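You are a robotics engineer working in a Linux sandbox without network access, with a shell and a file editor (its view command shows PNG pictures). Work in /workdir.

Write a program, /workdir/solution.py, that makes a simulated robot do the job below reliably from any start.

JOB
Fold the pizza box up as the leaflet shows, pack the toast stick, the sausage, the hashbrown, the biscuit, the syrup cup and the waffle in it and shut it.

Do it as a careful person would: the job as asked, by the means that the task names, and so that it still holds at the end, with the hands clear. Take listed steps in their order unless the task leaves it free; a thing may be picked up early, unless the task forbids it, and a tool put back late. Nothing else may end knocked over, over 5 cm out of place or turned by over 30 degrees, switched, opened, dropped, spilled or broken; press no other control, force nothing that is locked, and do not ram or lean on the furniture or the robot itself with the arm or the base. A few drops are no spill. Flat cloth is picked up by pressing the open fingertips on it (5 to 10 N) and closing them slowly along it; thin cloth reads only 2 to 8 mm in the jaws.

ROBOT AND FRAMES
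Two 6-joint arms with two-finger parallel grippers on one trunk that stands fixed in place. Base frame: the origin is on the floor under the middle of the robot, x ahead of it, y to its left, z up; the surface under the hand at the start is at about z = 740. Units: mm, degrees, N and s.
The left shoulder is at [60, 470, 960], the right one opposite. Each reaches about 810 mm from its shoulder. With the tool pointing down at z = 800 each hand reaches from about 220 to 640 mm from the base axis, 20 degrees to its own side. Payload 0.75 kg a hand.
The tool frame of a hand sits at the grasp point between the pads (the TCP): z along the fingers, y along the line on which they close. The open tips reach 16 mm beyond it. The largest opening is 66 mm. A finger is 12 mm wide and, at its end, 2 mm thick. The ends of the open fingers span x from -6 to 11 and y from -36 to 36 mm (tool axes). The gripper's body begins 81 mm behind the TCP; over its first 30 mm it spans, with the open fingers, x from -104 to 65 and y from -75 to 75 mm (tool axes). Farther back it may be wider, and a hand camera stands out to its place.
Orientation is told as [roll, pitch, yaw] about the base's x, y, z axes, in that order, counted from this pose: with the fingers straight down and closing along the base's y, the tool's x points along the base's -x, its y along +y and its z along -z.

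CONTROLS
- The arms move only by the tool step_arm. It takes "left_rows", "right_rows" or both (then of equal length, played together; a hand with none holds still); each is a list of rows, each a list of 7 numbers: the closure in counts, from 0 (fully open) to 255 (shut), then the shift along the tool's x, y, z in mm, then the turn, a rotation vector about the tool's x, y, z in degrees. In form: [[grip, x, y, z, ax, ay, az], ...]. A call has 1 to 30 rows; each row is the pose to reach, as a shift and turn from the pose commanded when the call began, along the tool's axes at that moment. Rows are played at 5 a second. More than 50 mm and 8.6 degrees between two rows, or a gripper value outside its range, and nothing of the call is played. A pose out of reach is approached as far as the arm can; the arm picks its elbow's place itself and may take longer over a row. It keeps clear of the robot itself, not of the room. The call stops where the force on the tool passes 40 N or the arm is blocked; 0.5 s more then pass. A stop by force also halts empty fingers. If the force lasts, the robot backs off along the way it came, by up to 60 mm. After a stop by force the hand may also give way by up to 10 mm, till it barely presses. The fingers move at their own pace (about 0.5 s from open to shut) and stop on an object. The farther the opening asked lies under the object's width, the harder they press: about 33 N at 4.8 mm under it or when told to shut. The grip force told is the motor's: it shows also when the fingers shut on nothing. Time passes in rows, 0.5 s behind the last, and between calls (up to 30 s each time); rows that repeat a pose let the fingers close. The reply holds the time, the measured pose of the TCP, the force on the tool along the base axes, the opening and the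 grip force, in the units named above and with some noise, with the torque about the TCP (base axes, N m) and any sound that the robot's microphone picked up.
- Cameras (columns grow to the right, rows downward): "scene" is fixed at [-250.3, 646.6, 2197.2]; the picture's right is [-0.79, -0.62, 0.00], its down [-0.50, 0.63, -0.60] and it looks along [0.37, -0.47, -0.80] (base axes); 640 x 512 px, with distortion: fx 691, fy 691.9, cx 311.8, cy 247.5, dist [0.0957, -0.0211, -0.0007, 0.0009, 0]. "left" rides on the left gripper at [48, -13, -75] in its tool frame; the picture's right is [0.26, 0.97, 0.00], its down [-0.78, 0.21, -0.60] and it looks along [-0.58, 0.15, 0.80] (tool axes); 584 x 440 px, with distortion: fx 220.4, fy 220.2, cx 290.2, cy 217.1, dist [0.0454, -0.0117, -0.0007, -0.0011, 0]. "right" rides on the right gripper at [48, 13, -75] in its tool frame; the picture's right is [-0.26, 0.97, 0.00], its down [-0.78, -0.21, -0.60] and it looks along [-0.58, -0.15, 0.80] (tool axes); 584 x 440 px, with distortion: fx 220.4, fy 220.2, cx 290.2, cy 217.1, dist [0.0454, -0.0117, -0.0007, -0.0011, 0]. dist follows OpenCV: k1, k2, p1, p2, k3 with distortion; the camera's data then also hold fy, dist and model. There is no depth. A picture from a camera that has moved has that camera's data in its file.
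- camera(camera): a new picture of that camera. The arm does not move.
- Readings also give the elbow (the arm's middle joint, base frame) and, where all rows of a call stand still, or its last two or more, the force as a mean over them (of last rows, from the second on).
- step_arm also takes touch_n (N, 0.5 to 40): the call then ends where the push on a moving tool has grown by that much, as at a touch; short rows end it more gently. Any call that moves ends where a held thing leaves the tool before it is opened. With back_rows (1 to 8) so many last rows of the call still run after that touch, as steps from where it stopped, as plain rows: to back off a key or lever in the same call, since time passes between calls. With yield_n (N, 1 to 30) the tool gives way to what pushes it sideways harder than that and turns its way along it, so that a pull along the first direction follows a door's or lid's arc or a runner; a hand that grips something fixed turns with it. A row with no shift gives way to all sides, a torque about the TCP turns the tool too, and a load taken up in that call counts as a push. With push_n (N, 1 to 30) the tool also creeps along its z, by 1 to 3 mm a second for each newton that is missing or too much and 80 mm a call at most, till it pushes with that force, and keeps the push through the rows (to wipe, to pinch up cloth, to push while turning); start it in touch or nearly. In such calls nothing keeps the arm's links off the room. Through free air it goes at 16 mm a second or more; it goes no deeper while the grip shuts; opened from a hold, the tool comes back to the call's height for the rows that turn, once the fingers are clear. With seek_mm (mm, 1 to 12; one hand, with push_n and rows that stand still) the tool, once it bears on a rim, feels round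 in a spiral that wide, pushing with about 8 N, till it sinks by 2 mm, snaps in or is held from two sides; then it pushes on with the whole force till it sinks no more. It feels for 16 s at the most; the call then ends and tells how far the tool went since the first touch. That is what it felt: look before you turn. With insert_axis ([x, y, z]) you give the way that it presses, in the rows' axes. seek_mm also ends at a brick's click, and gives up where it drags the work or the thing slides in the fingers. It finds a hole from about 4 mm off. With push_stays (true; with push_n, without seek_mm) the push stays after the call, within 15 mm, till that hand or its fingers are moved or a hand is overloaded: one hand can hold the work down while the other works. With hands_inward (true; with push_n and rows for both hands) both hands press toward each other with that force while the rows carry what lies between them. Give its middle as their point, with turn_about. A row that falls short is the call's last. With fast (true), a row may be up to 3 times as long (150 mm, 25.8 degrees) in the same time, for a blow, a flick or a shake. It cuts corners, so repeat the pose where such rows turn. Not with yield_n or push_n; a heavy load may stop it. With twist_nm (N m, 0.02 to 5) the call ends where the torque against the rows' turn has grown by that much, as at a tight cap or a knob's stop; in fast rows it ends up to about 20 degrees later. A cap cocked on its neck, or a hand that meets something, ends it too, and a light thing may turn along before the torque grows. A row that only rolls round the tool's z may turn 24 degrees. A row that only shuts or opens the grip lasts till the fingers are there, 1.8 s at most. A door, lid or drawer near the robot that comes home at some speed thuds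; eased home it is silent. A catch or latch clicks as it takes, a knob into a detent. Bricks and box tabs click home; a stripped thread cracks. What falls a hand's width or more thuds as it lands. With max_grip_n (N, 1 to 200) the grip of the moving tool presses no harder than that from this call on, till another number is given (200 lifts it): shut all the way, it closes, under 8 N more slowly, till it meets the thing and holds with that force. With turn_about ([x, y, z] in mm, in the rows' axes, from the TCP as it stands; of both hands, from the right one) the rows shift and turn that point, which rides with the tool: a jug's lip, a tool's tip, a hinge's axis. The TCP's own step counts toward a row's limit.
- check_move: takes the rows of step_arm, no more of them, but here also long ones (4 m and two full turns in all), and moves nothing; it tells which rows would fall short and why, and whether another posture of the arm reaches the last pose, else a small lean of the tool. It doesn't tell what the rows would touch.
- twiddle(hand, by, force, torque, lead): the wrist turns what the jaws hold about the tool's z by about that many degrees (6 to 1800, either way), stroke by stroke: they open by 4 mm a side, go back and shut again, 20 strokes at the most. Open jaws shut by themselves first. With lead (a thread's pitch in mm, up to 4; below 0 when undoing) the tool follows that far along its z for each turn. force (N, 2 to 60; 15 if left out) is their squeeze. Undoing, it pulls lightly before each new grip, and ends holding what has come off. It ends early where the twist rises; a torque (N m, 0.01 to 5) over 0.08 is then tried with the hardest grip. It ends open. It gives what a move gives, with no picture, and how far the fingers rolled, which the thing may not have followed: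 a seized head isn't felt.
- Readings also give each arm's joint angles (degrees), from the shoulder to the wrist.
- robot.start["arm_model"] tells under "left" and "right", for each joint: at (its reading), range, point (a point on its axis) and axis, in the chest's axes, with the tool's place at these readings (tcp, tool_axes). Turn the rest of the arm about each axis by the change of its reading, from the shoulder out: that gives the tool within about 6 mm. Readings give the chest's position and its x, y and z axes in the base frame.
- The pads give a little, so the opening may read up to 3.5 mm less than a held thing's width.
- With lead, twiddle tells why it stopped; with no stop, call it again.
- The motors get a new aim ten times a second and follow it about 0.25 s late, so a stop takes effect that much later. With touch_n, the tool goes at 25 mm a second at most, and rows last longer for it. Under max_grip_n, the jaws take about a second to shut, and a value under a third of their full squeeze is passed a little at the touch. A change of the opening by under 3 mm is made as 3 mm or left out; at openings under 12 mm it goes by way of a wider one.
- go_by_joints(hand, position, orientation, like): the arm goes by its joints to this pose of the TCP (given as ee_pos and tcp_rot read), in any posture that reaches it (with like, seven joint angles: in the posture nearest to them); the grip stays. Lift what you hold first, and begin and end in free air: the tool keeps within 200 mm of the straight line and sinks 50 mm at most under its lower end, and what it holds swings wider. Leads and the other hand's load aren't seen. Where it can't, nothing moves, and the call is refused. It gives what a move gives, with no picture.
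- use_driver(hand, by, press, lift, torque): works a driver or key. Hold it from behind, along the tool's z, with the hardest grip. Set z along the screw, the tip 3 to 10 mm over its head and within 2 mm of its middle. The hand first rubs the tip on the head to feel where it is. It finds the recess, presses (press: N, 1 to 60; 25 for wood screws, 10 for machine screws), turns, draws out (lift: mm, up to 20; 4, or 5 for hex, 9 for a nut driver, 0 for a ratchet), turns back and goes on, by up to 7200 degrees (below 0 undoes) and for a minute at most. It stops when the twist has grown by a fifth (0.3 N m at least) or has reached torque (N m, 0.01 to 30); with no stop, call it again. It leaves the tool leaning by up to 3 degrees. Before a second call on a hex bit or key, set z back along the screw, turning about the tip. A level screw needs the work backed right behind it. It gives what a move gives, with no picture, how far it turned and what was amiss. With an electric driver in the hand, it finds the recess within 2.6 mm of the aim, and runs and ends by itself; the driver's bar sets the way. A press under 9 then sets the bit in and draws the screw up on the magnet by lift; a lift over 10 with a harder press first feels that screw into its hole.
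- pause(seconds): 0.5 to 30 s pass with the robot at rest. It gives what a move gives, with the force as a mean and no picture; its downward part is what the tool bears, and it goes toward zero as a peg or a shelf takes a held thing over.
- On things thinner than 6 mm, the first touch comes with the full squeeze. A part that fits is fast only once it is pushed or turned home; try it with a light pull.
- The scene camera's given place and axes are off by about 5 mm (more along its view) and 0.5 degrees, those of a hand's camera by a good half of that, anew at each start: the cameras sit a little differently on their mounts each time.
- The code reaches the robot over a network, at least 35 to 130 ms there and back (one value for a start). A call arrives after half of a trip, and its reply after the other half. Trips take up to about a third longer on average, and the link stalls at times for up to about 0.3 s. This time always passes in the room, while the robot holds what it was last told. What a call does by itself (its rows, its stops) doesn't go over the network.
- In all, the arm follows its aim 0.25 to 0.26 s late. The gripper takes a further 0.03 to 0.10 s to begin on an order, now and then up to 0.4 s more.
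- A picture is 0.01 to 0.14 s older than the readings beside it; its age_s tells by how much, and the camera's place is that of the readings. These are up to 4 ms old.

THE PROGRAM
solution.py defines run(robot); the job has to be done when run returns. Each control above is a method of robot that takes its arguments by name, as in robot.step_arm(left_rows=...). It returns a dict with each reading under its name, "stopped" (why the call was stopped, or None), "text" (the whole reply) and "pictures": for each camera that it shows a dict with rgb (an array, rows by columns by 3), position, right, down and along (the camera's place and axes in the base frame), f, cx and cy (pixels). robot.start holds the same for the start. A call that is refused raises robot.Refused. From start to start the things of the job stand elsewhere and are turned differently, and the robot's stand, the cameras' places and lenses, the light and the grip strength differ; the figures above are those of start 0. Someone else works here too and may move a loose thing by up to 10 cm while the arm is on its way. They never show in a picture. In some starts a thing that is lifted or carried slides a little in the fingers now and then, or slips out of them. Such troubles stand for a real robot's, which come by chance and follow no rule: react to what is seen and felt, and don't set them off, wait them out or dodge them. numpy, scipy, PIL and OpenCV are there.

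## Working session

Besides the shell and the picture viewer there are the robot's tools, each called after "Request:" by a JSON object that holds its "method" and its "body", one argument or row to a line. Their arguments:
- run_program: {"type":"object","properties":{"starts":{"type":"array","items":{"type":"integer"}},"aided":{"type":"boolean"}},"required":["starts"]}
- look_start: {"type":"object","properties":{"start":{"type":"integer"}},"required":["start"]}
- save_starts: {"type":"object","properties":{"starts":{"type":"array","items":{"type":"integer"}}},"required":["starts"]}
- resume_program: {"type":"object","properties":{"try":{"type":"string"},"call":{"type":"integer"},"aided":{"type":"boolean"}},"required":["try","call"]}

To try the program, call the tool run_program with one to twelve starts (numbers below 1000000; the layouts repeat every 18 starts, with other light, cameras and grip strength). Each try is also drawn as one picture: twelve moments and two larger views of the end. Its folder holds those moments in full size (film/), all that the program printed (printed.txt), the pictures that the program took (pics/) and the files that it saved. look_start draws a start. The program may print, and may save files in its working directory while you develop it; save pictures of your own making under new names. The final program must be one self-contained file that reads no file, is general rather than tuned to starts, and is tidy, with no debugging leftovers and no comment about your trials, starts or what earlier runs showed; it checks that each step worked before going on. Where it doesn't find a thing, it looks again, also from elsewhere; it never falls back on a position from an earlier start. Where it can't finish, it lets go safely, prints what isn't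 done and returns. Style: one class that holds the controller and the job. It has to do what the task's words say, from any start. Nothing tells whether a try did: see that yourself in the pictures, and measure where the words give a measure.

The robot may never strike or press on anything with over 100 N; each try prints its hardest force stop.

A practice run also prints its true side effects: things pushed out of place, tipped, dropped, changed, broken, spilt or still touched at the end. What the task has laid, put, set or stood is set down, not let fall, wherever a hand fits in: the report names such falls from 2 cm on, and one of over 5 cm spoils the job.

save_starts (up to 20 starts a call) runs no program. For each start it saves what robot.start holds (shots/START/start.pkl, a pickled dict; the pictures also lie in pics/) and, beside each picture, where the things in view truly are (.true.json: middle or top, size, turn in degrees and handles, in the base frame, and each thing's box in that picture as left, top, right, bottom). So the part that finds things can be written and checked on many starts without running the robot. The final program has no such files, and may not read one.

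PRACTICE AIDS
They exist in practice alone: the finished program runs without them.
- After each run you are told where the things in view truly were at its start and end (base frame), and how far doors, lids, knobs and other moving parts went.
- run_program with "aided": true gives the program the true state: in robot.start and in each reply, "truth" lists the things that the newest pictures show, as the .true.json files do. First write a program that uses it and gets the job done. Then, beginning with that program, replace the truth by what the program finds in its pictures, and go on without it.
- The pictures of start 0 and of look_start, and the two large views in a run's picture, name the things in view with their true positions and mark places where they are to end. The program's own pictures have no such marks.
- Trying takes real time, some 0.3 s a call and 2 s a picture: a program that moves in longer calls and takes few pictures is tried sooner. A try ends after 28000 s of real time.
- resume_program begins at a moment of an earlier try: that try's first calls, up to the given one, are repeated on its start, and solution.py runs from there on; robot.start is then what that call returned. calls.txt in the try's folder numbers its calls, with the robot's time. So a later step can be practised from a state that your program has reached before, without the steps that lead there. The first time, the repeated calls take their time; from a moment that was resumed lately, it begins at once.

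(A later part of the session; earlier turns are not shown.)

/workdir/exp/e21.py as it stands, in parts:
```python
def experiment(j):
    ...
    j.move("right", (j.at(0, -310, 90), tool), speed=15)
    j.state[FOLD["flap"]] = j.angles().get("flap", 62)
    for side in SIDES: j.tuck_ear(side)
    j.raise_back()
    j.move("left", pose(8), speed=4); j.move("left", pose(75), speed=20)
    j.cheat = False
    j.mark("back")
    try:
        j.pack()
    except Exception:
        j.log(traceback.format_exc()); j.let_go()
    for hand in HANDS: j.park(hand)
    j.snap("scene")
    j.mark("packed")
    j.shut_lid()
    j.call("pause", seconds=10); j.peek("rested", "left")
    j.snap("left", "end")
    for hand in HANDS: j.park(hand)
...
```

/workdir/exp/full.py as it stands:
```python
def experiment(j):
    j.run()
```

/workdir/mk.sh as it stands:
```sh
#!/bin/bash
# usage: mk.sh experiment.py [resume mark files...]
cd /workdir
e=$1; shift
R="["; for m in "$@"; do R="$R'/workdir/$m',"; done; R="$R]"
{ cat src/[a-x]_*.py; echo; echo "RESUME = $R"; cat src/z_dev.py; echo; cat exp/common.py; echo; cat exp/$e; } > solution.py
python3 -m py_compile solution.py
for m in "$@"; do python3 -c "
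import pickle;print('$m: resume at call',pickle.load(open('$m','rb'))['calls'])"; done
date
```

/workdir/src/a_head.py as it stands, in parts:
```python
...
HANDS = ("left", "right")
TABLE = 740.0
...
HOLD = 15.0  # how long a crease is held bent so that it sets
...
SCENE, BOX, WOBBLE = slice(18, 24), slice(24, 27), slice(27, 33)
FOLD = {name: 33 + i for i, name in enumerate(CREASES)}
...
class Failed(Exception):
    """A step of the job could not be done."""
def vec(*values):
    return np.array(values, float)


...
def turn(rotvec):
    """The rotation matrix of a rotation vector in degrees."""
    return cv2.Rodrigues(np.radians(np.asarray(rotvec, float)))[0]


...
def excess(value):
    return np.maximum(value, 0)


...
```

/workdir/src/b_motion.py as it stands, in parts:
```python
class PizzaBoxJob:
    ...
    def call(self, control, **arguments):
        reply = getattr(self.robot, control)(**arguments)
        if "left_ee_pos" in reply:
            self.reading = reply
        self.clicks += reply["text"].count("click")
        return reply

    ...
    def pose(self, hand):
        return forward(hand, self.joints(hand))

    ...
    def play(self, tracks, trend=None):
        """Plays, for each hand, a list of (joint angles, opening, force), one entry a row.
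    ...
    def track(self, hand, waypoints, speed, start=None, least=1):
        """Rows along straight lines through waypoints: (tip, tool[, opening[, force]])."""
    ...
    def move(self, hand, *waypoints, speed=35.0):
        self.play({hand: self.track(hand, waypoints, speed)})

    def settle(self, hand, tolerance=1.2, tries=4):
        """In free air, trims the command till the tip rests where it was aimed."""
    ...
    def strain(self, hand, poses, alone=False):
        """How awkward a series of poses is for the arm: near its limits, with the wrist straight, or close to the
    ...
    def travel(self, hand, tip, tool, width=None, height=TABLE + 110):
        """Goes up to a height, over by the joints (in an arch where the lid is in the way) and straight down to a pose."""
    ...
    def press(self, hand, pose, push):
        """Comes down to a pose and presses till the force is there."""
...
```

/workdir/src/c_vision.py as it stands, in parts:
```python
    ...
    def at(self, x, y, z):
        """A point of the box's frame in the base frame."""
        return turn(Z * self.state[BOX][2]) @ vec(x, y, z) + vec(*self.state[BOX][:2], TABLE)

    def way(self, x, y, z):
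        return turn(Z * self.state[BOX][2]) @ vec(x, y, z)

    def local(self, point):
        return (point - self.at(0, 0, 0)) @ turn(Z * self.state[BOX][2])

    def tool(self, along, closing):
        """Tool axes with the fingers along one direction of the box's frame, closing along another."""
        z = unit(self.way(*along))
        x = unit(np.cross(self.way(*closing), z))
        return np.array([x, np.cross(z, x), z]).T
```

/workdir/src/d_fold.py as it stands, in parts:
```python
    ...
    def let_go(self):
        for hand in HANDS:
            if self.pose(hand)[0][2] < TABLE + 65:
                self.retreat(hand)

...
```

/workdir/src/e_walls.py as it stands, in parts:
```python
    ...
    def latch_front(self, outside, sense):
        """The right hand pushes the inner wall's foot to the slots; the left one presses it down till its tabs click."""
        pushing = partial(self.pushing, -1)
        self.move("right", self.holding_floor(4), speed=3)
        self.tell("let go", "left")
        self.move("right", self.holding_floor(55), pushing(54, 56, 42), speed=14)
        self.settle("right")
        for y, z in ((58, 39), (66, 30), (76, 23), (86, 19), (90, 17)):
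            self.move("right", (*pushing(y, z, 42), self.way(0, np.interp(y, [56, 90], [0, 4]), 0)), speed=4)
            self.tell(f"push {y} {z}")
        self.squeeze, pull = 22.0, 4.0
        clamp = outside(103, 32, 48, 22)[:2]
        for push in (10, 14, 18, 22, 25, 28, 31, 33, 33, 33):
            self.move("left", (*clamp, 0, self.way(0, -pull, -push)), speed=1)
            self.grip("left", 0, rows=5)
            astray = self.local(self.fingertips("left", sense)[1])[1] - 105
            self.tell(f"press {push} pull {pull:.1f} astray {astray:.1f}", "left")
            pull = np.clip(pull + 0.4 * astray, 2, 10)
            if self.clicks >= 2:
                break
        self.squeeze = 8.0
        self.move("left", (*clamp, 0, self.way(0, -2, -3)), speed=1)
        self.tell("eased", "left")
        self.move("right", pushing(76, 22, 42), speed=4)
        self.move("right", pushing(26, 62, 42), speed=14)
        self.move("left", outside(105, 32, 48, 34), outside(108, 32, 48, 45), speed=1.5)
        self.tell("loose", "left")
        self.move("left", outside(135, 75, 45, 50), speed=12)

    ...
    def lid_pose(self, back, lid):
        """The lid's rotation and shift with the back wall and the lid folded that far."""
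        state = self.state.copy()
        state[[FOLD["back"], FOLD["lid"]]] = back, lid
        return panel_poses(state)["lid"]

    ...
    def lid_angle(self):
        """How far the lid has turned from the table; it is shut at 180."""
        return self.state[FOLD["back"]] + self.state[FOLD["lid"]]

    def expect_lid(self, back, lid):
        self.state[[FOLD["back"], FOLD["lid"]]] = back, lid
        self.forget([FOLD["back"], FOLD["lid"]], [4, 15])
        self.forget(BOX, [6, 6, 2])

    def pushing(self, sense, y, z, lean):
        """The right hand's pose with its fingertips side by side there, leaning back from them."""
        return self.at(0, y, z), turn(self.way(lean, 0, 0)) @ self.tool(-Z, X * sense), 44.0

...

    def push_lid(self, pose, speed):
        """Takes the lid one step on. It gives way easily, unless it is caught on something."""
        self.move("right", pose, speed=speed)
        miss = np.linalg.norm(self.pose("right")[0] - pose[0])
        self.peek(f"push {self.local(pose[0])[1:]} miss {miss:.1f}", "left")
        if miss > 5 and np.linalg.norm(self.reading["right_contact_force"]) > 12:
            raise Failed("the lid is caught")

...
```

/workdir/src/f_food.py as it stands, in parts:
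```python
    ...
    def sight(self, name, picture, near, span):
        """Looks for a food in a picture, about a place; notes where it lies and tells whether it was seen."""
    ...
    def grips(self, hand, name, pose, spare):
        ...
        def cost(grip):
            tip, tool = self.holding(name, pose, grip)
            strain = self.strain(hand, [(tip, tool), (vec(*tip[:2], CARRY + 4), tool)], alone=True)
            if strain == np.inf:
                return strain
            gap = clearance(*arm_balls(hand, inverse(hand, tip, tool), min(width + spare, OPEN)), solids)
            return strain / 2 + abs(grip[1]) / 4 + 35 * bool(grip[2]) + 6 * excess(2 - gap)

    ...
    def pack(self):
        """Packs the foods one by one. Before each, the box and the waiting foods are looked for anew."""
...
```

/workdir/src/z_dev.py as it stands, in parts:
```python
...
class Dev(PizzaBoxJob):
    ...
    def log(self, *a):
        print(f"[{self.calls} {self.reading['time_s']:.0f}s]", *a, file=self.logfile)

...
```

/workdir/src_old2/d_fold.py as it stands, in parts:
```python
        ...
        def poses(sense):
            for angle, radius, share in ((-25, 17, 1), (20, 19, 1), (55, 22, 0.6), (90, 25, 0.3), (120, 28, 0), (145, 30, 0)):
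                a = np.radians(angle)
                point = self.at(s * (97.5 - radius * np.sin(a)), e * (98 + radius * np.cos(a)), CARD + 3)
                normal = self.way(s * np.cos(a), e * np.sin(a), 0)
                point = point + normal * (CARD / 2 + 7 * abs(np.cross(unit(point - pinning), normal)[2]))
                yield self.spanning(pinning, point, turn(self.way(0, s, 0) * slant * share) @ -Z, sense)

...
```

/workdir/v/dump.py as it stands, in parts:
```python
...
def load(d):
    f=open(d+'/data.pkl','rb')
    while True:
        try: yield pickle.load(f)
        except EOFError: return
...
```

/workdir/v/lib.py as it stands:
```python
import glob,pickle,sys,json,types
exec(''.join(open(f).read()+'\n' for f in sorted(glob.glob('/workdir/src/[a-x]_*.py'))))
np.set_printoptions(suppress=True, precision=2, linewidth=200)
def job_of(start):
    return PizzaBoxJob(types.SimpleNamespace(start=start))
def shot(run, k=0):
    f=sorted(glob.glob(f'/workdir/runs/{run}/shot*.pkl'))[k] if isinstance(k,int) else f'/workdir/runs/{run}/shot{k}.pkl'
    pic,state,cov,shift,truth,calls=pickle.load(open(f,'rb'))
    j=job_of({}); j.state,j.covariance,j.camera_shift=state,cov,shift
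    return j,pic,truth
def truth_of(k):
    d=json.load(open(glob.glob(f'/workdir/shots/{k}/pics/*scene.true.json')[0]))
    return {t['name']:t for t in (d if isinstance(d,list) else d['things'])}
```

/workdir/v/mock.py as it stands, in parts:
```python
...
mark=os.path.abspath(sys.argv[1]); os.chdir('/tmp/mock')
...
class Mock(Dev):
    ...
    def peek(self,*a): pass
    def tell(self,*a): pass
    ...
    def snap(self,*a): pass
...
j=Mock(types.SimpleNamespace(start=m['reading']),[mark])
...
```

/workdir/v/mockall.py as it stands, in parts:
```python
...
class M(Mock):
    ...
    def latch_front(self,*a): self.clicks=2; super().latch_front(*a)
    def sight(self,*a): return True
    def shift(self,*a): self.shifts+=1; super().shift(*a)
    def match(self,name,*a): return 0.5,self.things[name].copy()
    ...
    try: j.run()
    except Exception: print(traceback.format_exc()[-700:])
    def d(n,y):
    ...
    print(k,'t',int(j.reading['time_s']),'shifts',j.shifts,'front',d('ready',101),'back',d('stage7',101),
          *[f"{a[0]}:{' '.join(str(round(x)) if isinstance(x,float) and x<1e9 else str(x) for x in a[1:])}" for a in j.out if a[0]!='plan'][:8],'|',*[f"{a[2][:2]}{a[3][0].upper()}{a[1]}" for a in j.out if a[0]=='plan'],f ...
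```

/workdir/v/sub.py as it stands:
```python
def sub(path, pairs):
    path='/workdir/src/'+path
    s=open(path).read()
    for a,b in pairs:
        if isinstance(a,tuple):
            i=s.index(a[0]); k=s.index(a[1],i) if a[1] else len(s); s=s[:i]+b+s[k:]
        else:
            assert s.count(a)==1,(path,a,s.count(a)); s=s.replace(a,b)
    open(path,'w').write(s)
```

View /workdir/v/a.png

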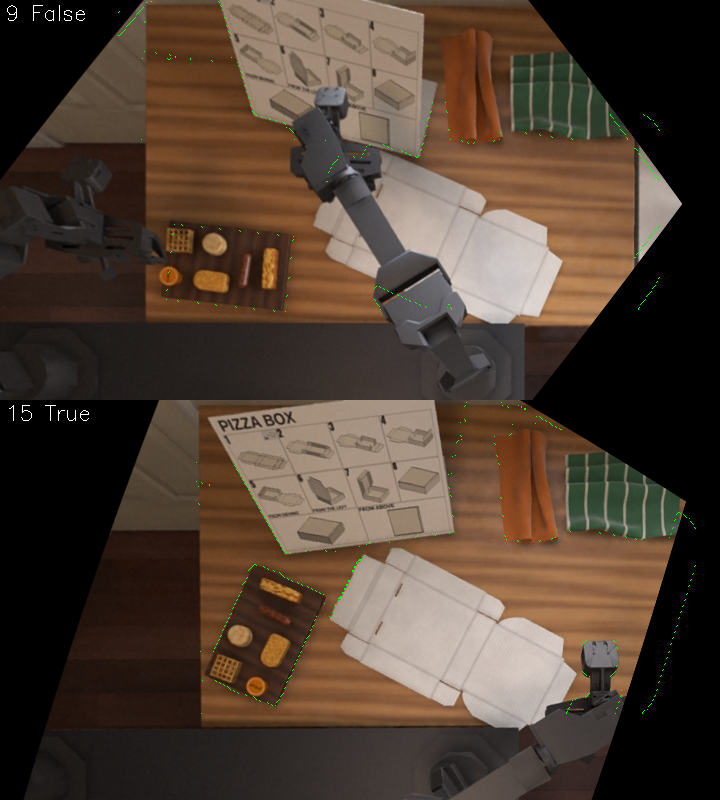

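```bash
cd /workdir; python3 - <<'E'
e=open('exp/e21.py').read()
a=e.index("    try:\n        j.pack()")
open('exp/e23.py','w').write(e[:a]+'''    j.wood = {'right': vec(0.32, 0.4 , 4.4), 'left': vec(0.38, 0.4 , 4.55), 'scene': vec(0.35, 0.41, 4.38)}
    attempt = j.attempt
    j.attempt = lambda step, *a, tries=2: attempt(step, *a, tries=2)
    try:
        j.pack()
    except Exception:
        j.log(traceback.format_exc()); j.let_go()
    del j.attempt
    j.mark("packed")
    j.attempt(j.shut, tries=2)
''')
E
./mk.sh e23.py runs/061_start12/mark_end.pkl; python3 v/mock.py runs/061_start12/mark_end.pkl 2>&1 | tail -5; grep -c plan /tmp/mock/log.txt; grep -E "RETRY|Error" /tmp/mock/log.txt | head -3; tail -2 /tmp/mock/log.txt | cut -c1-200
```

```text
runs/061_start12/mark_end.pkl: resume at call 628
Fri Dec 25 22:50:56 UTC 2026
calls 838 time 1882
10
[813 1805s] MARK packed call 813
[813 1805s] shut (1,) (1, 0, 30) 65.0
```

Request:
{"method": "resume_program", "body": {
  "try": "061_start12",
  "call": 628,
  "aided": true
}}

```text
start 12: the program ran to its end; ended at 2239 s after 410 calls; force stops 0; side effects: go box inner is still touched; go box lid is still touched; go box flap is still touched; go box does not stay where it was left; go stick does not stay where it was left; go syrup does not stay where it was left; picture: runs/072_start12/film.png
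truly, at the start (base frame, mm): pizza box middle [543.0, -251.0, 741.0], turned -175.0 degrees; toast stick middle [453.0, 91.0, 762.0], turned -35.0 degrees; pizza box inside top [543.0, -253.0, 743.0], turned -175.0 degrees; sausage middle [481.0, 145.0, 762.0], turned -40.0 degrees; hashbrown middle [501.0, 230.0, 760.0], turned 51.0 degrees; biscuit middle [573.0, 176.0, 764.0], turned -37.0 degrees; syrup cup middle [558.0, 306.0, 763.0], turned -37.0 degrees; waffle middle [625.0, 246.0, 760.0], turned -34.0 degrees; pizza box right front ear middle [410.0, -134.0, 741.0], turned to -0.0 degrees (shut 90.0, open 0.0); serving board middle [522.0, 183.0, 746.0], turned -37.0 degrees; pizza box inner wall middle [528.0, -64.0, 741.0], turned to -0.0 degrees (shut 90.0, open 0.0); pizza box wall top middle [531.0, -94.0, 741.0], turned to -0.0 degrees (shut 90.0, open 0.0); pizza box front wall middle [533.0, -123.0, 741.0], turned to -0.0 degrees (shut 90.0, open 0.0); pizza box right side middle [420.0, -261.0, 741.0], turned to 0.0 degrees (shut 90.0, open 0.0); pizza box left front ear middle [656.0, -114.0, 741.0], turned to -0.0 degrees (shut 90.0, open 0.0); pizza box right back ear middle [431.0, -388.0, 741.0], turned to 0.0 degrees (shut 90.0, open 0.0)
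truly, at the end (base frame, mm): pizza box middle [429.0, -61.0, 752.0], turned -177.0 degrees; pizza box inside top [429.0, -63.0, 753.0], turned -177.0 degrees; sausage middle [394.0, -85.0, 761.0], turned 5.0 degrees; hashbrown middle [392.0, -33.0, 765.0], turned 2.0 degrees; syrup cup middle [479.0, -85.0, 762.0], turned -49.0 degrees; waffle middle [469.0, -24.0, 765.0], turned -86.0 degrees; pizza box lid middle [430.0, -83.0, 833.0], turned to 75.9 degrees (shut 90.0, open 0.0); pizza box wall top middle [425.0, 31.0, 815.0], turned to 85.0 degrees (shut 90.0, open 0.0); pizza box front wall middle [425.0, 37.0, 789.0], turned to 89.5 degrees (shut 90.0, open 0.0); pizza box inner wall middle [425.0, 30.0, 789.0], turned to 94.2 degrees (shut 90.0, open 0.0); pizza box lid flap middle [426.0, 6.0, 850.0], turned to 110.3 degrees (shut 90.0, open 0.0); pizza box left lid wing middle [517.0, -67.0, 816.0], turned to 101.0 degrees (shut 90.0, open 0.0); pizza box right lid wing middle [338.0, -75.0, 815.0], turned to 92.3 degrees (shut 90.0, open 0.0); pizza box back wall middle [434.0, -167.0, 768.0], turned to 85.9 degrees (shut 90.0, open 0.0); pizza box right side middle [332.0, -68.0, 778.0], turned to 88.9 degrees (shut 90.0, open 0.0); pizza box left side middle [526.0, -60.0, 778.0], turned to 89.0 degrees (shut 90.0, open 0.0)
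truly, parts that move: pizza box right front ear turns from 90 (shut) to 0 (open) degrees: -0 at the start, -0 to -0 on the way, -0 at the end; pizza box inner wall turns from 90 (shut) to 0 (open) degrees: -0 at the start, -0 to 94.2 on the way, 94.2 at the end; pizza box wall top turns from 90 (shut) to 0 (open) degrees: -0 at the start, -0 to 86 on the way, 85 at the end; pizza box front wall turns from 90 (shut) to 0 (open) degrees: -0 at the start, -0 to 90.5 on the way, 89.5 at the end; pizza box right side turns from 90 (shut) to 0 (open) degrees: 0 at the start, 0 to 89 on the way, 88.9 at the end; pizza box left front ear turns from 90 (shut) to 0 (open) degrees: -0 at the start, -0 to 89.6 on the way, 89.6 at the end; pizza box right back ear turns from 90 (shut) to 0 (open) degrees: 0 at the start, 0 to 105.2 on the way, 92.2 at the end; pizza box left back ear turns from 90 (shut) to 0 (open) degrees: 73.7 at the start, 73.6 to 94.9 on the way, 89.1 at the end
  File "solution.py", line 1536, in push_lid
    raise Failed("the lid is caught")
<run_path>.Failed: the lid is caught
```

```bash
cd /workdir; sed -n '/MARK back/,/MARK packed/p' runs/072_start12/log.txt | grep -E "plan|RETRY|NOTE|spot .* (left|right) |lowered" | sed -E 's/ +/ /g; s/\[ /[/g; s/ tip \[[^]]*\]//; s/ (inner|top|front|lid|back|flap|near|far|[NF][FB]E|[NF]W)=[-0-9]+//g; s/ [0-9]+s\]/]/' | cut -c1-120; sed -n '/MARK packed/,$p' runs/072_start12/log.txt | grep -v '^ ' | sed -E 's/ +/ /g; s/\[ /[/g; s/ tip \[[^]]*\]//; s/ (inner|top|front|near|far|[NF]FE)=[-0-9]+//g; s/ [0-9]+s\]/]/; s/ w [0-9.]+ gf [0-9.]+//' | cut -c1-170
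```

```text
[700] plan 54 toast stick left [180. -12. 0.] [180. -12. 0.] [-24.5 38.7 3. ]
[702] spot toast stick left 0.51 at [63.9 180. 12. ] -39 err [-3. -4.8] 0.0 -1 tilt 0 
[718] lowered toast stick err [0.7 -0.1 -0.1] w 26.0 gf 3.1 F [0.6 -2.1 -0.9] box (399, -95, 741, 4, 0)
[722] spot toast stick left 0.49 at [-24.6 37.4 3. ] -48 err [-5. -3.2] 0.0 -1 tilt 0 
[724] plan 1 toast stick right [0. 0. 0.] [180. 0. 0.] [-30. -52. 3.]
[727] spot toast stick right 0.55 at [-23.6 36.2 3. ] -48 err [-3.8 -4.5] 0.0 -1 tilt 0 
[742] lowered toast stick err [0.2 -0.3 -0.1] w 26.0 gf 3.1 F [-1.4 -1.4 -0.7] box (399, -95, 741, 4, 0)
[746] spot toast stick right 0.51 at [-31.3 -53.2 3. ] 0 err [-4.3 -4.2] 0.0 -1 tilt 0 
[749] plan 54 sausage left [180. -12. 0.] [180. -12. 0.] [-24.7 39. 3. ]
[751] spot sausage left 0.37 at [95.4 232.4 12. ] -42 err [-2.2 -5. ] 0.0 1 tilt 0 
[766] lowered sausage err [0.4 -0.4 0.9] w 19.5 gf 4.6 F [1. -1. -0.6] box (399, -95, 741, 4, 0)
[770] spot sausage left 0.41 at [-23.6 36.5 3. ] -48 err [-3.8 -4.5] 0.0 -1 tilt 0 
[772] plan 1 sausage right [0. 0. 0.] [180. 0. 0.] [-35. -11. 3.]
[775] spot sausage right 0.57 at [-23.6 36.6 3. ] -48 err [-3.8 -4.5] 0.0 -1 tilt 0 
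[787] lowered sausage err [-1. 0.7 0.3] w 19.5 gf 4.4 F [0.3 0.6 0.1] box (399, -95, 741, 4, 0)
[791] spot sausage right 0.55 at [-36.2 -10.9 3. ] 0 err [-3.6 -3.7] 0.0 -1 tilt 0 
[794] plan 25 hashbrown left [180. 22. 0.] [180. 22. 0.] [-36. 44. 3.]
[796] spot hashbrown left 0.73 at [124.3 314.9 12. ] 47 err [1.5 -6.2] 0.0 0 tilt 0 
[811] lowered hashbrown err [-0.8 0.4 0.3] w 46.8 gf 2.8 F [0.8 -1.6 -0.2] box (399, -95, 741, 4, 0)
[815] spot hashbrown left 0.68 at [-35.9 45.2 3. ] 0 err [-2.6 -3.8] 0.0 0 tilt 0 
[818] plan 133 biscuit left [330. -12. 0.] [315. -12. 0.] [44.2 214.2 12. ]
[820] spot biscuit left 0.62 at [186.2 253.6 12. ] -2 err [-3. -9.8] 0.0 7 tilt 0 
[832] lowered biscuit err [-0.2 -0.1 0.3] w 48.0 gf 3.6 F [-0.5 0.8 -0.5] box (398, -92, 741, 4, 0)
[836] spot biscuit left 0.58 at [45.2 210.3 12. ] -2 err [-1.8 -4.8] 0.0 -7 tilt 0 
[838] plan 113 biscuit right [225. 40. 0.] [135. 40. 0.] [53. -60. 3.]
[841] spot biscuit right 0.40 at [44.9 209.5 12. ] -2 err [-1.8 -6. ] 0.0 -7 tilt 0 
[849] RETRY pack_next the biscuit isn't between the fingers
[855] plan 108 biscuit right [255. 40. 0.] [150. 40. 0.] [53. -60. 3.]
[858] spot biscuit right 0.44 at [41.9 205. 12. ] -1 err [-2.8 -7. ] 0.0 -7 tilt 0 
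[874] lowered biscuit err [0.7 -0.6 0. ] w 49.6 gf 3.8 F [0.9 -0.6 0.7] box (390, -89, 741, 3, 0)
[878] spot biscuit right 0.39 at [52.9 -63.7 3. ] -1 err [-5.9 -6.4] 0.0 6 tilt 0 
[881] plan 13 toast stick right [180. 0. 0.] [180. 0. 0.] [-30. -52. 3.]
[884] spot toast stick right 0.54 at [-31.8 -51.8 3. ] 0 err [-3.5 -3.9] 0.0 0 tilt 0 
[887] plan 7 toast stick right [0. 12. 0.] [180. 12. 0.] [-30. -52. 3.]
[890] spot toast stick right 0.53 at [-32.9 -50.6 3. ] 0 err [-4.8 -3. ] 0.0 0 tilt 0 
[904] lowered toast stick err [-0. -0.6 -0.4] w 26.0 gf 3.3 F [1.1 0.6 -0.8] box (388, -89, 741, 3, 0)
[908] spot toast stick right 0.49 at [-31.4 -54.4 3. ] 0 err [-5.1 -4.8] 0.0 0 tilt 0 
[911] plan 28 syrup cup left [315. -32. 0.] [300. -32. 0.] [50. -4. 3.]
[913] spot syrup cup left 0.54 at [191.5 381.7 12. ] -2 err [4.5 -10.8] 0.0 7 tilt 0 
[930] lowered syrup cup err [-0.8 2.1 -2.5] w 41.9 gf 5.7 F [-1.1 1.4 -1. ] box (388, -89, 741, 3, 0)
[934] spot syrup cup left 0.55 at [47.7 -0.1 3. ] -2 err [-4.3 -5.3] 0.0 5 tilt 0 
[936] plan 53 waffle left [270. -22. 0.] [270. -22. 0.] [44. 52. 3.]
[938] spot waffle left 0.37 at [252.1 321.5 12. ] 54 err [-1. -7.2] 0.0 1 tilt 0 
[952] lowered waffle err [0.3 0. 1. ] w 48.4 gf 2.2 F [-2.4 3.2 2.4] box (388, -89, 741, 3, 0)
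[956] spot waffle left 0.48 at [42.5 47.1 3. ] 0 err [-2.5 -6.5] 0.0 -1 tilt 0 
[958] spot toast stick left 0.56 at [-30.2 -51.7 3. ] 0 err [-4.8 -4.3] 0.0 1 tilt 0 
[958] spot sausage left 0.56 at [-37.4 -7.5 3. ] -2 err [-5. -3.5] 0.0 -2 tilt 0 
[958] spot hashbrown left 0.60 at [-36.4 45. 3. ] 3 err [-5.2 -4. ] 0.0 4 tilt 0 
[958] spot biscuit left 0.62 at [60.3 -61.8 3. ] -2 err [-6. -5.5] 0.0 7 tilt 0 
[958] spot syrup cup left 0.43 at [47.5 -5. 3. ] -2 err [-7.3 -7.3] 0.0 -7 tilt 0 
[958] spot waffle left 0.32 at [38.9 49.7 3. ] 0 err [-6.2 -4. ] 0.0 -1 tilt 0 
[960] plan 11 biscuit right [135. 22. 0.] [135. 22. 0.] [53. -60. 3.]
[963] spot biscuit right 0.31 at [57.5 -60.6 3. ] -1 err [-7.2 -4.2] 0.0 7 tilt 0 
[976] lowered biscuit err [0.4 -0.2 -0.2] w 49.3 gf 3.3 F [-0.7 -1.1 -0.7] box (393, -88, 741, 3, 0)
[980] spot biscuit right 0.35 at [54.2 -62.5 3. ] -1 err [-5.5 -3.3] 0.0 5 tilt 0 
[984] spot toast stick left 0.56 at [-29.4 -53.1 3. ] 1 err [-5.3 -4.3] 0.0 1 tilt 0 
[984] spot sausage left 0.55 at [-37.3 -9. 3. ] -1 err [-5.5 -3.5] 0.0 -2 tilt 0 
[984] spot hashbrown left 0.59 at [-38.2 43.5 3. ] 4 err [-6. -4.] 0.0 4 tilt 0 
[984] spot biscuit left 0.66 at [54.1 -65. 3. ] -1 err [-5.5 -5.8] 0.0 5 tilt 0 
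[984] spot syrup cup left 0.42 at [48.9 -2.9 3. ] -1 err [-6.5 -5.8] 0.0 -7 tilt 0 
[984] spot waffle left 0.36 at [37.1 49.3 3. ] 1 err [-7. -5.] 0.0 -1 tilt 0 
[984] MARK packed call 984
[984] shut (1,) (1, 0, 30) 53.055350623761676
[986] look left 32/0 d [-3.3 -4.3 -1.3]~2/90 FBE=93~2/89
[994] push [-140. 195.] miss 0.9 err [-0.3 -0.6 -0.7] F [-1.6 -1.9 -1.2] box (394, -88, 741, 3, 0) lid=63 flap=58 NW=91 FW=101
[995] push [-127. 160.] miss 3.5 err [0.7 -2.4 -2.4] F [-0.2 -0.1 -0.4] box (394, -88, 741, 3, 0) lid=63 flap=58 NW=91 FW=101
[996] push [-125. 105.] miss 4.0 err [2.1 -2.5 -2.1] F [0.9 -0.7 0.6] box (394, -88, 741, 3, 0) lid=65 NW=91 FW=101 back=40 FBE=89
[997] push [-125. 48.] miss 13.2 err [8.2 -10.2 1.3] F [-0.7 -7.6 8. ] box (397, -84, 741, 2, 0) NBE=97 lid=76 FW=101 back=38 FBE=91
[1000] push [-109. 48.] miss 22.2 err [12.6 -18.3 1.1] F [-4. -18.4 15.2] box (403, -76, 741, 1, 0) NBE=100 lid=77 FW=101 back=38 FBE=93
[1000] RETRY shut the lid is caught
[1007] look scene 131/3 d [-0.7 -5.9 -0.2] lid=90~2/nan
[1007] shut (-1,) (1, 0, 30) 177.18355095187138
[1009] look left 3/5 d [-0.8 -5.9 -0.2]~2/90~2/85 FBE=92~2/87
[1017] push [-125. 105.] miss 3.2 err [3.2 -0. 0.1] F [1.3 -0.4 -0.6] box (413, -74, 741, 3, 0) lid=48 NW=92 FW=101 back=52 FBE=87
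[1018] push [-125. 48.] miss 4.9 err [3.6 -3.2 -0.9] F [0.6 -0.6 0.5] box (413, -74, 741, 3, 0) NBE=92 lid=49 FW=101 back=62 FBE=88
[1021] push [-109. 48.] miss 5.1 err [2.8 1. 4.2] F [0.4 -1.8 3.8] box (415, -73, 741, 3, 0) NBE=92 lid=49 FW=101 back=83 FBE=89
[1022] push [-105. 59.] miss 1.0 err [0.8 -0.1 0.7] F [-0.3 -1.4 0.1] box (414, -73, 741, 3, 0) NBE=92 lid=51 FW=101 back=79 FBE=89
[1023] push [-86. 74.] miss 2.0 err [-1.1 1.6 0.1] F [0.4 -2. 0. ] box (414, -73, 741, 3, 0) NBE=92 lid=58 FW=101 back=82 FBE=89
[1024] push [-57. 87.] miss 1.6 err [-1.4 0.4 0.6] F [1.3 -1.3 -0.6] box (414, -73, 741, 3, 0) NBE=92 lid=57 NW=92 FW=101 back=88
[1026] push [-20. 93.] miss 5.0 err [-3.5 3. 1.8] F [-1.1 0.2 0.8] box (414, -73, 741, 3, 0) lid=65 flap=64 NW=92 FW=101 back=90
[1034] tucked err [1.5 -0.6 1.7] F [1.3 0.6 0. ] box (414, -73, 741, 3, 0) lid=70 flap=98 NW=92 FW=101 back=85
[1035] push [-8. 84.] miss 8.7 err [3.7 -1.3 7.8] F [-2.1 -4.3 9.1] box (418, -69, 741, 3, 0) lid=66 flap=106 NW=92 FW=101 back=90
[1036] push [1. 75.] miss 17.2 err [6.7 0.4 15.8] F [-2.7 -5.1 13.8] box (420, -58, 741, 3, 0) lid=66 flap=116 NW=92 FW=101 back=90
[1036] RETRY shut the lid is caught
[1038] Traceback (most recent call last):
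<run_path>.Failed: the lid is caught

[1038] MARK end call 1038
```

```bash
cd /workdir; ls runs/072_start12/ov_10*; python3 - <<'E'
import cv2,glob,numpy as np
r='runs/072_start12/'
a=[cv2.resize(cv2.imread(glob.glob(r+f'ov_10*_{n}.png')[0]),(584,440)) for n in('before','tucked')]
f=cv2.imread(r+'film.png'); print(f.shape)
h=f.shape[0]; b=f[int(h*0.6):]; b=cv2.resize(b,(1168,int(b.shape[0]*1168/b.shape[1])))
cv2.imwrite('v/a.png',np.vstack([np.hstack(a),b]))
E
sed -n '/MARK back/,/MARK packed/p' runs/072_start12/log.txt | grep -E "lowered|gripped" | sed -E 's/^\[([0-9]+) [0-9]+s\] ([a-z]+ [a-z]+).*box \(([^)]*)\)/\1 \2 \3/; s/ (inner|top|front|near|far|[NF][FB]E|[NF]W|flap)=[-0-9]+//g' | tr '\n' ';'; grep -E "look scene" runs/072_start12/log.txt | cut -c1-100 | sed -E 's/ +/ /g' | head -16
```

```text
runs/072_start12/ov_1007_look.png
runs/072_start12/ov_1009_look.png
runs/072_start12/ov_1030_before.png
runs/072_start12/ov_1034_tucked.png
(1000, 1280, 3)
710 gripped toast 399, -95, 741, 4, 0;718 lowered toast 399, -95, 741, 4, 0 back=23;735 gripped toast 399, -95, 741, 4, 0 back=23;742 lowered toast 399, -95, 741, 4, 0 back=23;757 gripped sausage 399, -95, 741, 4, 0;766 lowered sausage 399, -95, 741, 4, 0 back=23;781 gripped sausage 399, -95, 741, 4, 0 back=23;787 lowered sausage 399, -95, 741, 4, 0 back=23;803 gripped hashbrown 399, -95, 741, 4, 0;811 lowered hashbrown 399, -95, 741, 4, 0 back=23;828 gripped biscuit 398, -92, 741, 4, 0;832 lowered biscuit 398, -92, 741, 4, 0;849 gripped biscuit 399, -90, 744, 3, 1;866 gripped biscuit 396, -88, 741, 2, 0;874 lowered biscuit 390, -89, 741, 3, 0 back=22;898 gripped toast 388, -89, 741, 3, 0 back=23;904 lowered toast 388, -89, 741, 3, 0 back=23;920 gripped syrup 388, -89, 741, 3, 0;930 lowered syrup 388, -89, 741, 3, 0 back=23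;945 gripped waffle 388, -89, 741, 3, 0;952 lowered waffle 388, -89, 741, 3, 0 back=23;970 gripped biscuit 393, -88, 741, 3, 0 back=23;976 lowered biscuit 393, -88, 741, 3, 0 back=23;[700 1525s] look scene 180/0 d [-2.3 -2.2 -0.6] lid=21~4/nan
[724 1571s] look scene 180/0 d [-2.1 -2.3 -0.7] 
[749 1624s] look scene 186/0 d [-2. -2.5 -0.7] 
[772 1669s] look scene 188/0 d [-2.1 -2.7 -0.7] 
[794 1718s] look scene 185/0 d [-2.1 -2.9 -0.6] 
[818 1764s] look scene 200/0 d [-1.8 -4. -1.2] 
[838 1803s] look scene 205/0 d [-1.7 -4.4 -1.3] 
[854 1847s] look scene 203/0 d [-2. -3.5 -0.9] 
[855 1847s] look scene 215/0 d [-1.4 -3. -0.5] 
[881 1908s] look scene 203/0 d [-0.8 -3.9 -0.7] 
[887 1928s] look scene 206/0 d [-1. -4.1 -0.6] 
[911 1981s] look scene 219/0 d [-0.9 -4.1 -0.6] 
[936 2028s] look scene 221/0 d [-0.9 -4.4 -0.5] 
[960 2073s] look scene 209/0 d [-1.5 -4.4 -0.3] 
[1007 2179s] look scene 131/3 d [-0.7 -5.9 -0.2] lid=90~2/nan
```

View /workdir/v/a.png

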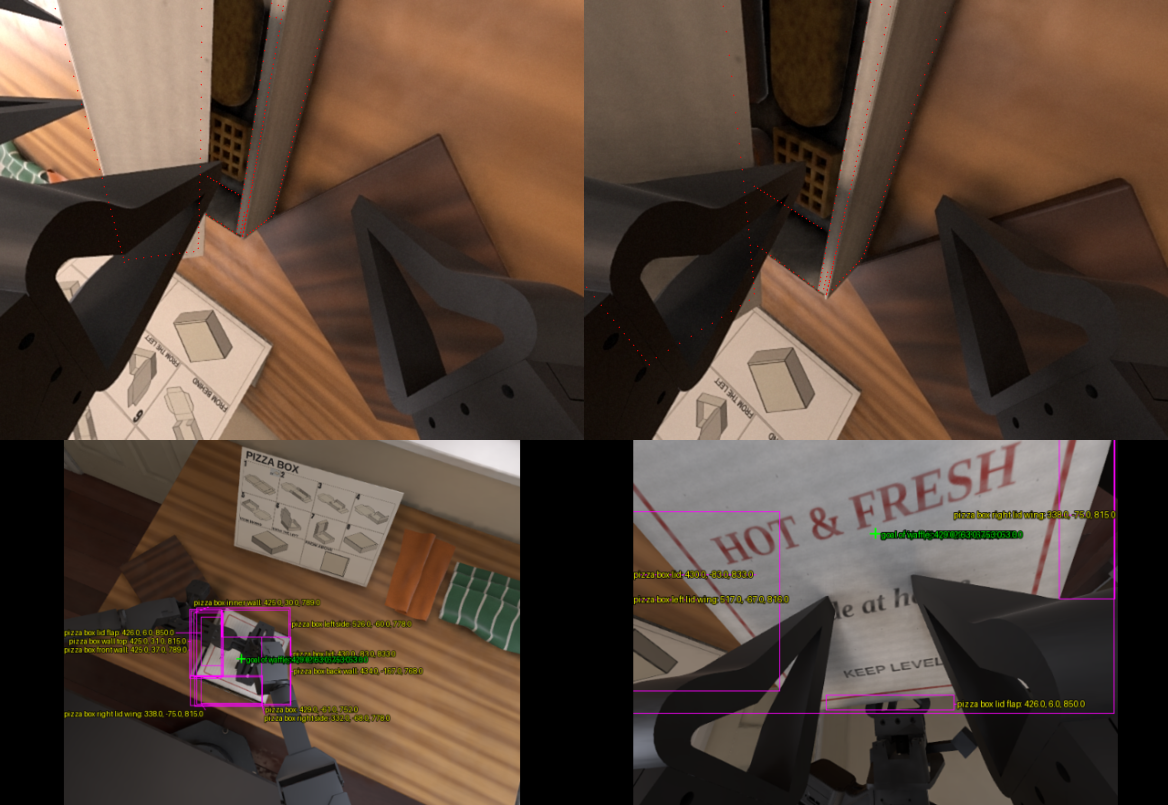

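```bash
cd /workdir; cat > v/t5.py <<'E'
exec(open('/workdir/v/lib.py').read())
run=sys.argv[1]; t0,t1=map(float,sys.argv[2:4])
m=pickle.load(open(f'runs/{run}/mark_end.pkl','rb')); j=job_of({}); j.state=m['state']
f=open(f'runs/{run}/data.pkl','rb')
while True:
    try: r,a,cmd,aim,force,trend,st=pickle.load(f)
    except EOFError: break
    if t0<=r['time_s']<=t1:
        j.reading=r; j.state[:12]=st; out=[f"{r['time_s']:.0f}"]
        for h in HANDS:
            p,t=j.pose(h); w=r[h+'_width']
            out+=[h[0],*(np.round(j.local(p+t[:,1]*s*w/2)) for s in ((1,-1) if h=='left' else (0,))),'F',np.round(vec(*r[h+'_contact_force'])@turn(Z*j.state[BOX][2]),1),'gf',r[h+'_gripper_force']]
        print(*out)
E
grep -E "^\[10(26|36) " runs/072_start12/log.txt | cut -c1-20; python3 v/t5.py 072_start12 2212 2240 | sed -E 's/ +/ /g'; python3 - <<'E'
import cv2,glob,numpy as np
r='/workdir/runs/072_start12/'
a=cv2.imread(glob.glob(r+'ov_10*_tucked.png')[0])[150:750,0:700]
cv2.imwrite('/workdir/v/a.png',np.uint8(255*(a/255.)**0.5))
E
```

```text
[1026 2220s] push [-
[1036 2234s] push [ 
[1036 2234s] RETRY s
2213 l [ 2. 121. 26.] [ 2. 108. 33.] F [-0.4 1. 0.7] gf 0.0 r [ -1. -57. 88.] F [ 1.3 -1.3 -0.6] gf 0.4
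2216 l [ 0. 181. 83.] [ -0. 124. 116.] F [-0.3 0.3 -0.2] gf 0.0 r [ -2. -56. 88.] F [ 0.1 -0.5 -0.4] gf 0.4
2220 l [ 0. 180. 83.] [ -0. 123. 116.] F [-0.2 -0.1 0.6] gf 0.0 r [ -4. -17. 95.] F [-1.1 0.2 0.8] gf 0.1
2221 l [ 0. 180. 83.] [ -0. 123. 116.] F [-0.2 -0.7 -1. ] gf 0.0 r [ -1. -16. 93.] F [2.6 1. 0.3] gf 0.0
2222 l [ 0. 180. 83.] [ -0. 123. 116.] F [ 0.3 -0.5 -0.3] gf 0.0 r [ -2. -20. 92.] F [-0.1 0.1 0.1] gf 0.0
2223 l [ 0. 182. 81.] [ 0. 125. 114.] F [ 1. -0.4 -0.7] gf 0.0 r [ -2. -20. 92.] F [ 0.4 -0.5 0.2] gf 0.1
2228 l [ 3. 145. 31.] [ 3. 88. 64.] F [-1.6 1.6 0.1] gf 0.0 r [ -2. -20. 93.] F [-0.7 -0.4 0.3] gf 0.2
2229 l [ 2. 143. 34.] [ 2. 86. 67.] F [-0.5 1.7 -0.6] gf 0.0 r [ -2. -20. 93.] F [-1.1 -0.6 0.6] gf 0.0
2230 l [ 2. 143. 33.] [ 1. 85. 67.] F [1.3 0.6 0. ] gf 0.2 r [ -2. -20. 93.] F [ 0.2 -0.2 0.2] gf 0.1
2232 l [ 5. 146. 33.] [ 6. 90. 65.] F [ 2. 1.4 -4.3] gf 0.2 r [ 4. -9. 92.] F [-2.1 -4.3 9.1] gf 1.9
2234 l [ 8. 149. 31.] [ 8. 93. 63.] F [ 4. 1.3 -5.5] gf 0.1 r [ 7. 1. 91.] F [-2.7 -5.1 13.8] gf 1.5
2236 l [ 7. 152. 30.] [ 8. 95. 62.] F [ 0.4 2.2 -5.5] gf 0.0 r [ 6. 2. 90.] F [ 0. -3.1 13.6] gf 0.3
2238 l [ 16. 166. 63.] [ 16. 102. 68.] F [ 6. 0.3 -11.5] gf 0.0 r [14. -9. 93.] F [ -4.5 -10.8 19. ] gf 1.6
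```

View /workdir/v/a.png

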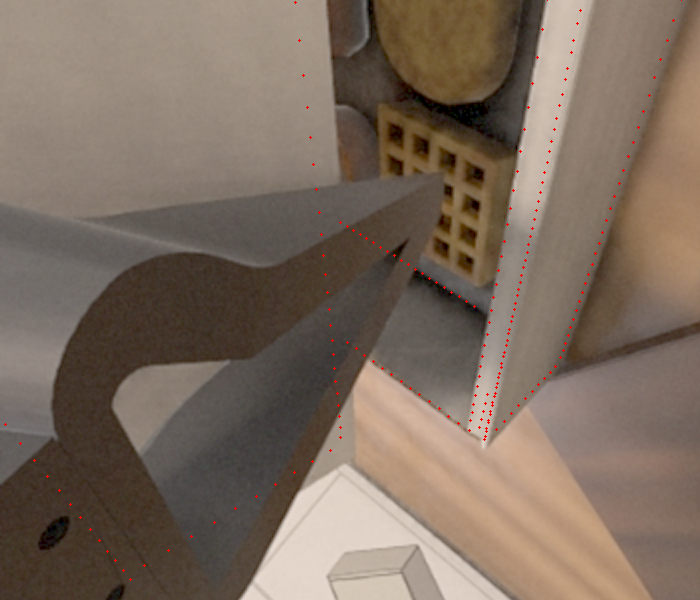

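```bash
cd /workdir; python3 - <<'E'
exec(open('v/sub.py').read())
sub('e_walls.py',[
('pushing = partial(self.pushing, -1)','pushing = partial(self.pushing, -X, 0, width=44.0)'),
(('    def pushing(self','    def push_lid('),'''    def pushing(self, closing, yaw, y, z, lean, width=0.0):
        """A hand's pose with its tip there, leaning back from it and then turned by a yaw."""
        return self.at(0, y, z), turn(Z * yaw) @ turn(self.way(lean, 0, 0)) @ self.tool(-Z, closing), width

'''),
(('    def push_lid(',None),'''    def push_lid(self, speed, **poses):
        """Takes the lid one step on. It gives way easily, unless it is caught on something."""
        tracks = {hand: self.track(hand, [pose], speed) for hand, pose in poses.items()}
        rows = max(map(len, tracks.values()))
        self.play({hand: self.track(hand, [pose], speed, least=rows) for hand, pose in poses.items()})
        miss = np.linalg.norm(self.pose("right")[0] - poses["right"][0])
        self.peek(f"push {self.local(poses['right'][0])[1:]} miss {miss:.1f}", "left")
        if miss > 5 and np.linalg.norm(self.reading["right_contact_force"]) > 12:
            raise Failed("the lid is caught")

    def shut_lid(self):
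        """The right hand pushes the lid over and down, while the left one tucks the flap in behind the front wall.

        The push begins at the lid's crease and sets the back wall upright first: else the wings catch on the back ears.
        """
        rotation, shift = self.lid_pose(*self.state[[FOLD["back"], FOLD["lid"]]])
        _, rear, top = self.local(rotation @ vec(0, -346, 0) + shift)
        arc = [(-101.5 - 66 * np.cos(np.radians(a)), 1.5 + 66 * np.sin(np.radians(a)), np.interp(a, [45, 92], [60, 42]))
               for a in np.linspace(np.clip(self.state[FOLD["back"]] + 10, 33, 70), 93, 6)]
        approach = [(min(rear, arc[0][0]) - 40, 80, arc[0][2]), (arc[0][0] - 22, arc[0][1] + 2, arc[0][2])]
        over = arc + [(-84, 77, 35), (-57, 88, 25)]
        down = [(-20, 93, 20), (-8, 84, 20), (1, 76, 20), (6, 69, 20), (8, 55, 20)]
        tuck = [(135, 140), (112, 135), (79, 108), (82, 86), (85, 68), (88, 66)]
        ways = [(closing, yaw) for closing in (Y, -Y) for yaw in range(-45, 16, 15)]
        pushing = partial(self.pushing, *min(ways, key=lambda way: abs(way[1]) / 2 + self.strain(
            "right", [self.pushing(*way, *step) for step in approach + over + down], alone=True)))
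        closing, yaw, lean = min(product((Y, -Y), range(-45, 46, 15), (-48, -40)), key=lambda way: abs(way[1]) / 3 + way[2] + self.strain(
            "left", [self.pushing(*way[:2], *place, way[2]) for place in tuck + [(105, 32)]], alone=True))
        guiding = partial(self.pushing, closing, yaw, lean=lean)
        self.log("shut", pushing.args, closing, yaw, lean, self.lid_angle(), self.strain("right", [pushing(*step) for step in approach + over + down], alone=True), self.strain("left", [guiding(*place) for place in tuck + [(105, 32)]], alone=True))
        self.squeeze = 10.0
        self.travel("left", *guiding(*tuck[0]))
        self.move("left", guiding(130, 60), guiding(116, 32), speed=14)
        self.settle("left")
        self.move("left", guiding(106, 32), speed=4)
        self.travel("right", *pushing(*approach[0]), height=TABLE + min(top, 200) + 40)
        self.move("right", pushing(*approach[1]), speed=10)
        self.settle("right", tries=2)
        self.peek("behind", "left")
        self.expect_lid(80, 60)
        for step in over:
            self.push_lid(6, right=pushing(*step))
        self.move("left", guiding(135, 45), guiding(*tuck[0]), guiding(*tuck[1]), speed=14)
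        self.push_lid(4, right=pushing(*down[0]))
        for hand in HANDS:
            self.settle(hand, tries=2)
        self.snap("left", "before")
        self.move("left", guiding(*tuck[2]), speed=4)
        self.settle("left", tries=2)
        self.snap("left", "tucked"); self.tell("tucked", "left")
        for step, place in zip(down[1:], tuck[3:]):
            self.push_lid(3, right=pushing(*step), left=guiding(*place))
            self.tell("guide", "left")
        self.snap("left", "in")
        self.move("left", guiding(110, 76), guiding(140, 110), speed=8)
        self.peek("left off", "left")
        self.press("right", pushing(*down[-1]), 6)
        self.peek("pressed", "left")
        self.call("pause", seconds=HOLD)
        self.move("right", pushing(8, 70, 20), speed=3)
        self.peek("eased", "left")
        self.move("right", pushing(-20, 160, 20), speed=15)
        self.peek("released", "left")
        self.expect_lid(88, 91)
'''),
])
sub('f_food.py',[('+ 6 * excess(2 - gap)','+ 6 * excess(2 - gap) + 15 * excess(-3 - gap)')])
s=open('v/mockall.py').read()
s=s.replace("    def sight(self,*a): return True","    def sight(self,*a): return True\n    def pack(self): pickle.dump(self.state,open(f'state{k}.pkl','wb')) if len(sys.argv)>2 else super().pack()")
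s=s.replace("except Exception: print(traceback.format_exc()[-700:])","except Exception: print(traceback.format_exc()[-300:])")
s=s.replace("for a in j.out if a[0]!='plan'][:8]","for a in j.out if a[0] in ('shut','RETRY')][:3]")
open('v/mockall.py','w').write(s)
E
./mk.sh full.py; (python3 v/mockall.py '[0,2,4,6,8,10,12,14,16]' x > /tmp/o1 2>&1 & python3 v/mockall.py '[1,3,5,7,11,13,15,17]' x > /tmp/o2 2>&1; wait); cat /tmp/o1 /tmp/o2 | sed -E 's/ +/ /g; s/array//g; s/\.,/,/g; s/-0/0/g' | cut -c1-230 | head -24
```

```text
The box is folded, packed and shut.
0 t 902 shifts 7 front [ 310 -232 -9] 659 back [ 323 -215 32] 636 shut:(([0, 1, 0.]), -15) [0. 1. 0.] -45 -48 65 1 7 |
The box is folded, packed and shut.
2 t 928 shifts 9 front [ 342 -226 -14] 673 back [ 382 -170 -2] 631 shut:(([0, 1, 0.]), 0) [0. 1. 0.] 0 -48 65 0 4 |
The box is folded, packed and shut.
4 t 934 shifts 8 front [ 342 -154 0] 595 back [ 392 -150 5] 612 shut:(([0, 1, 0.]), 0) [0. 1. 0.] 0 -48 65 0 0 |
The box is folded, packed and shut.
6 t 928 shifts 9 front [ 407 -198 2] 662 back [ 394 -106 14] 570 shut:(([0, 1, 0.]), 0) [0. 1. 0.] 0 -48 65 0 5 |
The box is folded, packed and shut.
8 t 923 shifts 7 front [ 319 -236 -2] 661 back [ 309 -206 32] 623 RETRY:fold_easiest the right hand can't reach [ 484. -735. 760.] shut:(([0, 1, 0.]), 0) [0. 1. 0.] -45 -48 65 4 21 |
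The box is folded, packed and shut.
10 t 914 shifts 8 front [ 304 -161 0] 584 back [ 341 -157 18] 588 shut:(([0, 1, 0.]), 0) [0. 1. 0.] -15 -48 65 0 0 |
The box is folded, packed and shut.
12 t 959 shifts 9 front [ 341 -154 -2] 597 back [ 367 -161 9] 607 shut:(([0, 1, 0.]), 0) [0. 1. 0.] 0 -48 65 0 1 |
The box is folded, packed and shut.
14 t 933 shifts 8 front [ 347 -208 0] 645 back [ 373 -168 24] 610 shut:(([0, 1, 0.]), 0) [0. 1. 0.] -15 -48 65 4 5 |
The box is folded, packed and shut.
16 t 919 shifts 8 front [ 329 -130 -2] 570 back [ 329 -174 27] 598 shut:(([0, 1, 0.]), 0) [0. 1. 0.] -30 -48 65 0 2 |
The box is folded, packed and shut.
1 t 927 shifts 9 front [345 -91 3] 540 back [395 -39 3] 525 shut:(([0, 1, 0.]), 0) [0. 1. 0.] 0 -48 65 0 0 |
The box is folded, packed and shut.
3 t 920 shifts 9 front [ 313 -176 0] 602 back [ 397 -136 0] 608 shut:(([0, 1, 0.]), 0) [0. 1. 0.] 0 -48 65 0 0 |
The box is folded, packed and shut.
5 t 884 shifts 5 front [ 426 -230 8] 696 back [ 340 -168 32] 597 shut:(([0, 1, 0.]), -15) [0. 1. 0.] -45 -48 65 1 0 |
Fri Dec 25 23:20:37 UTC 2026
```

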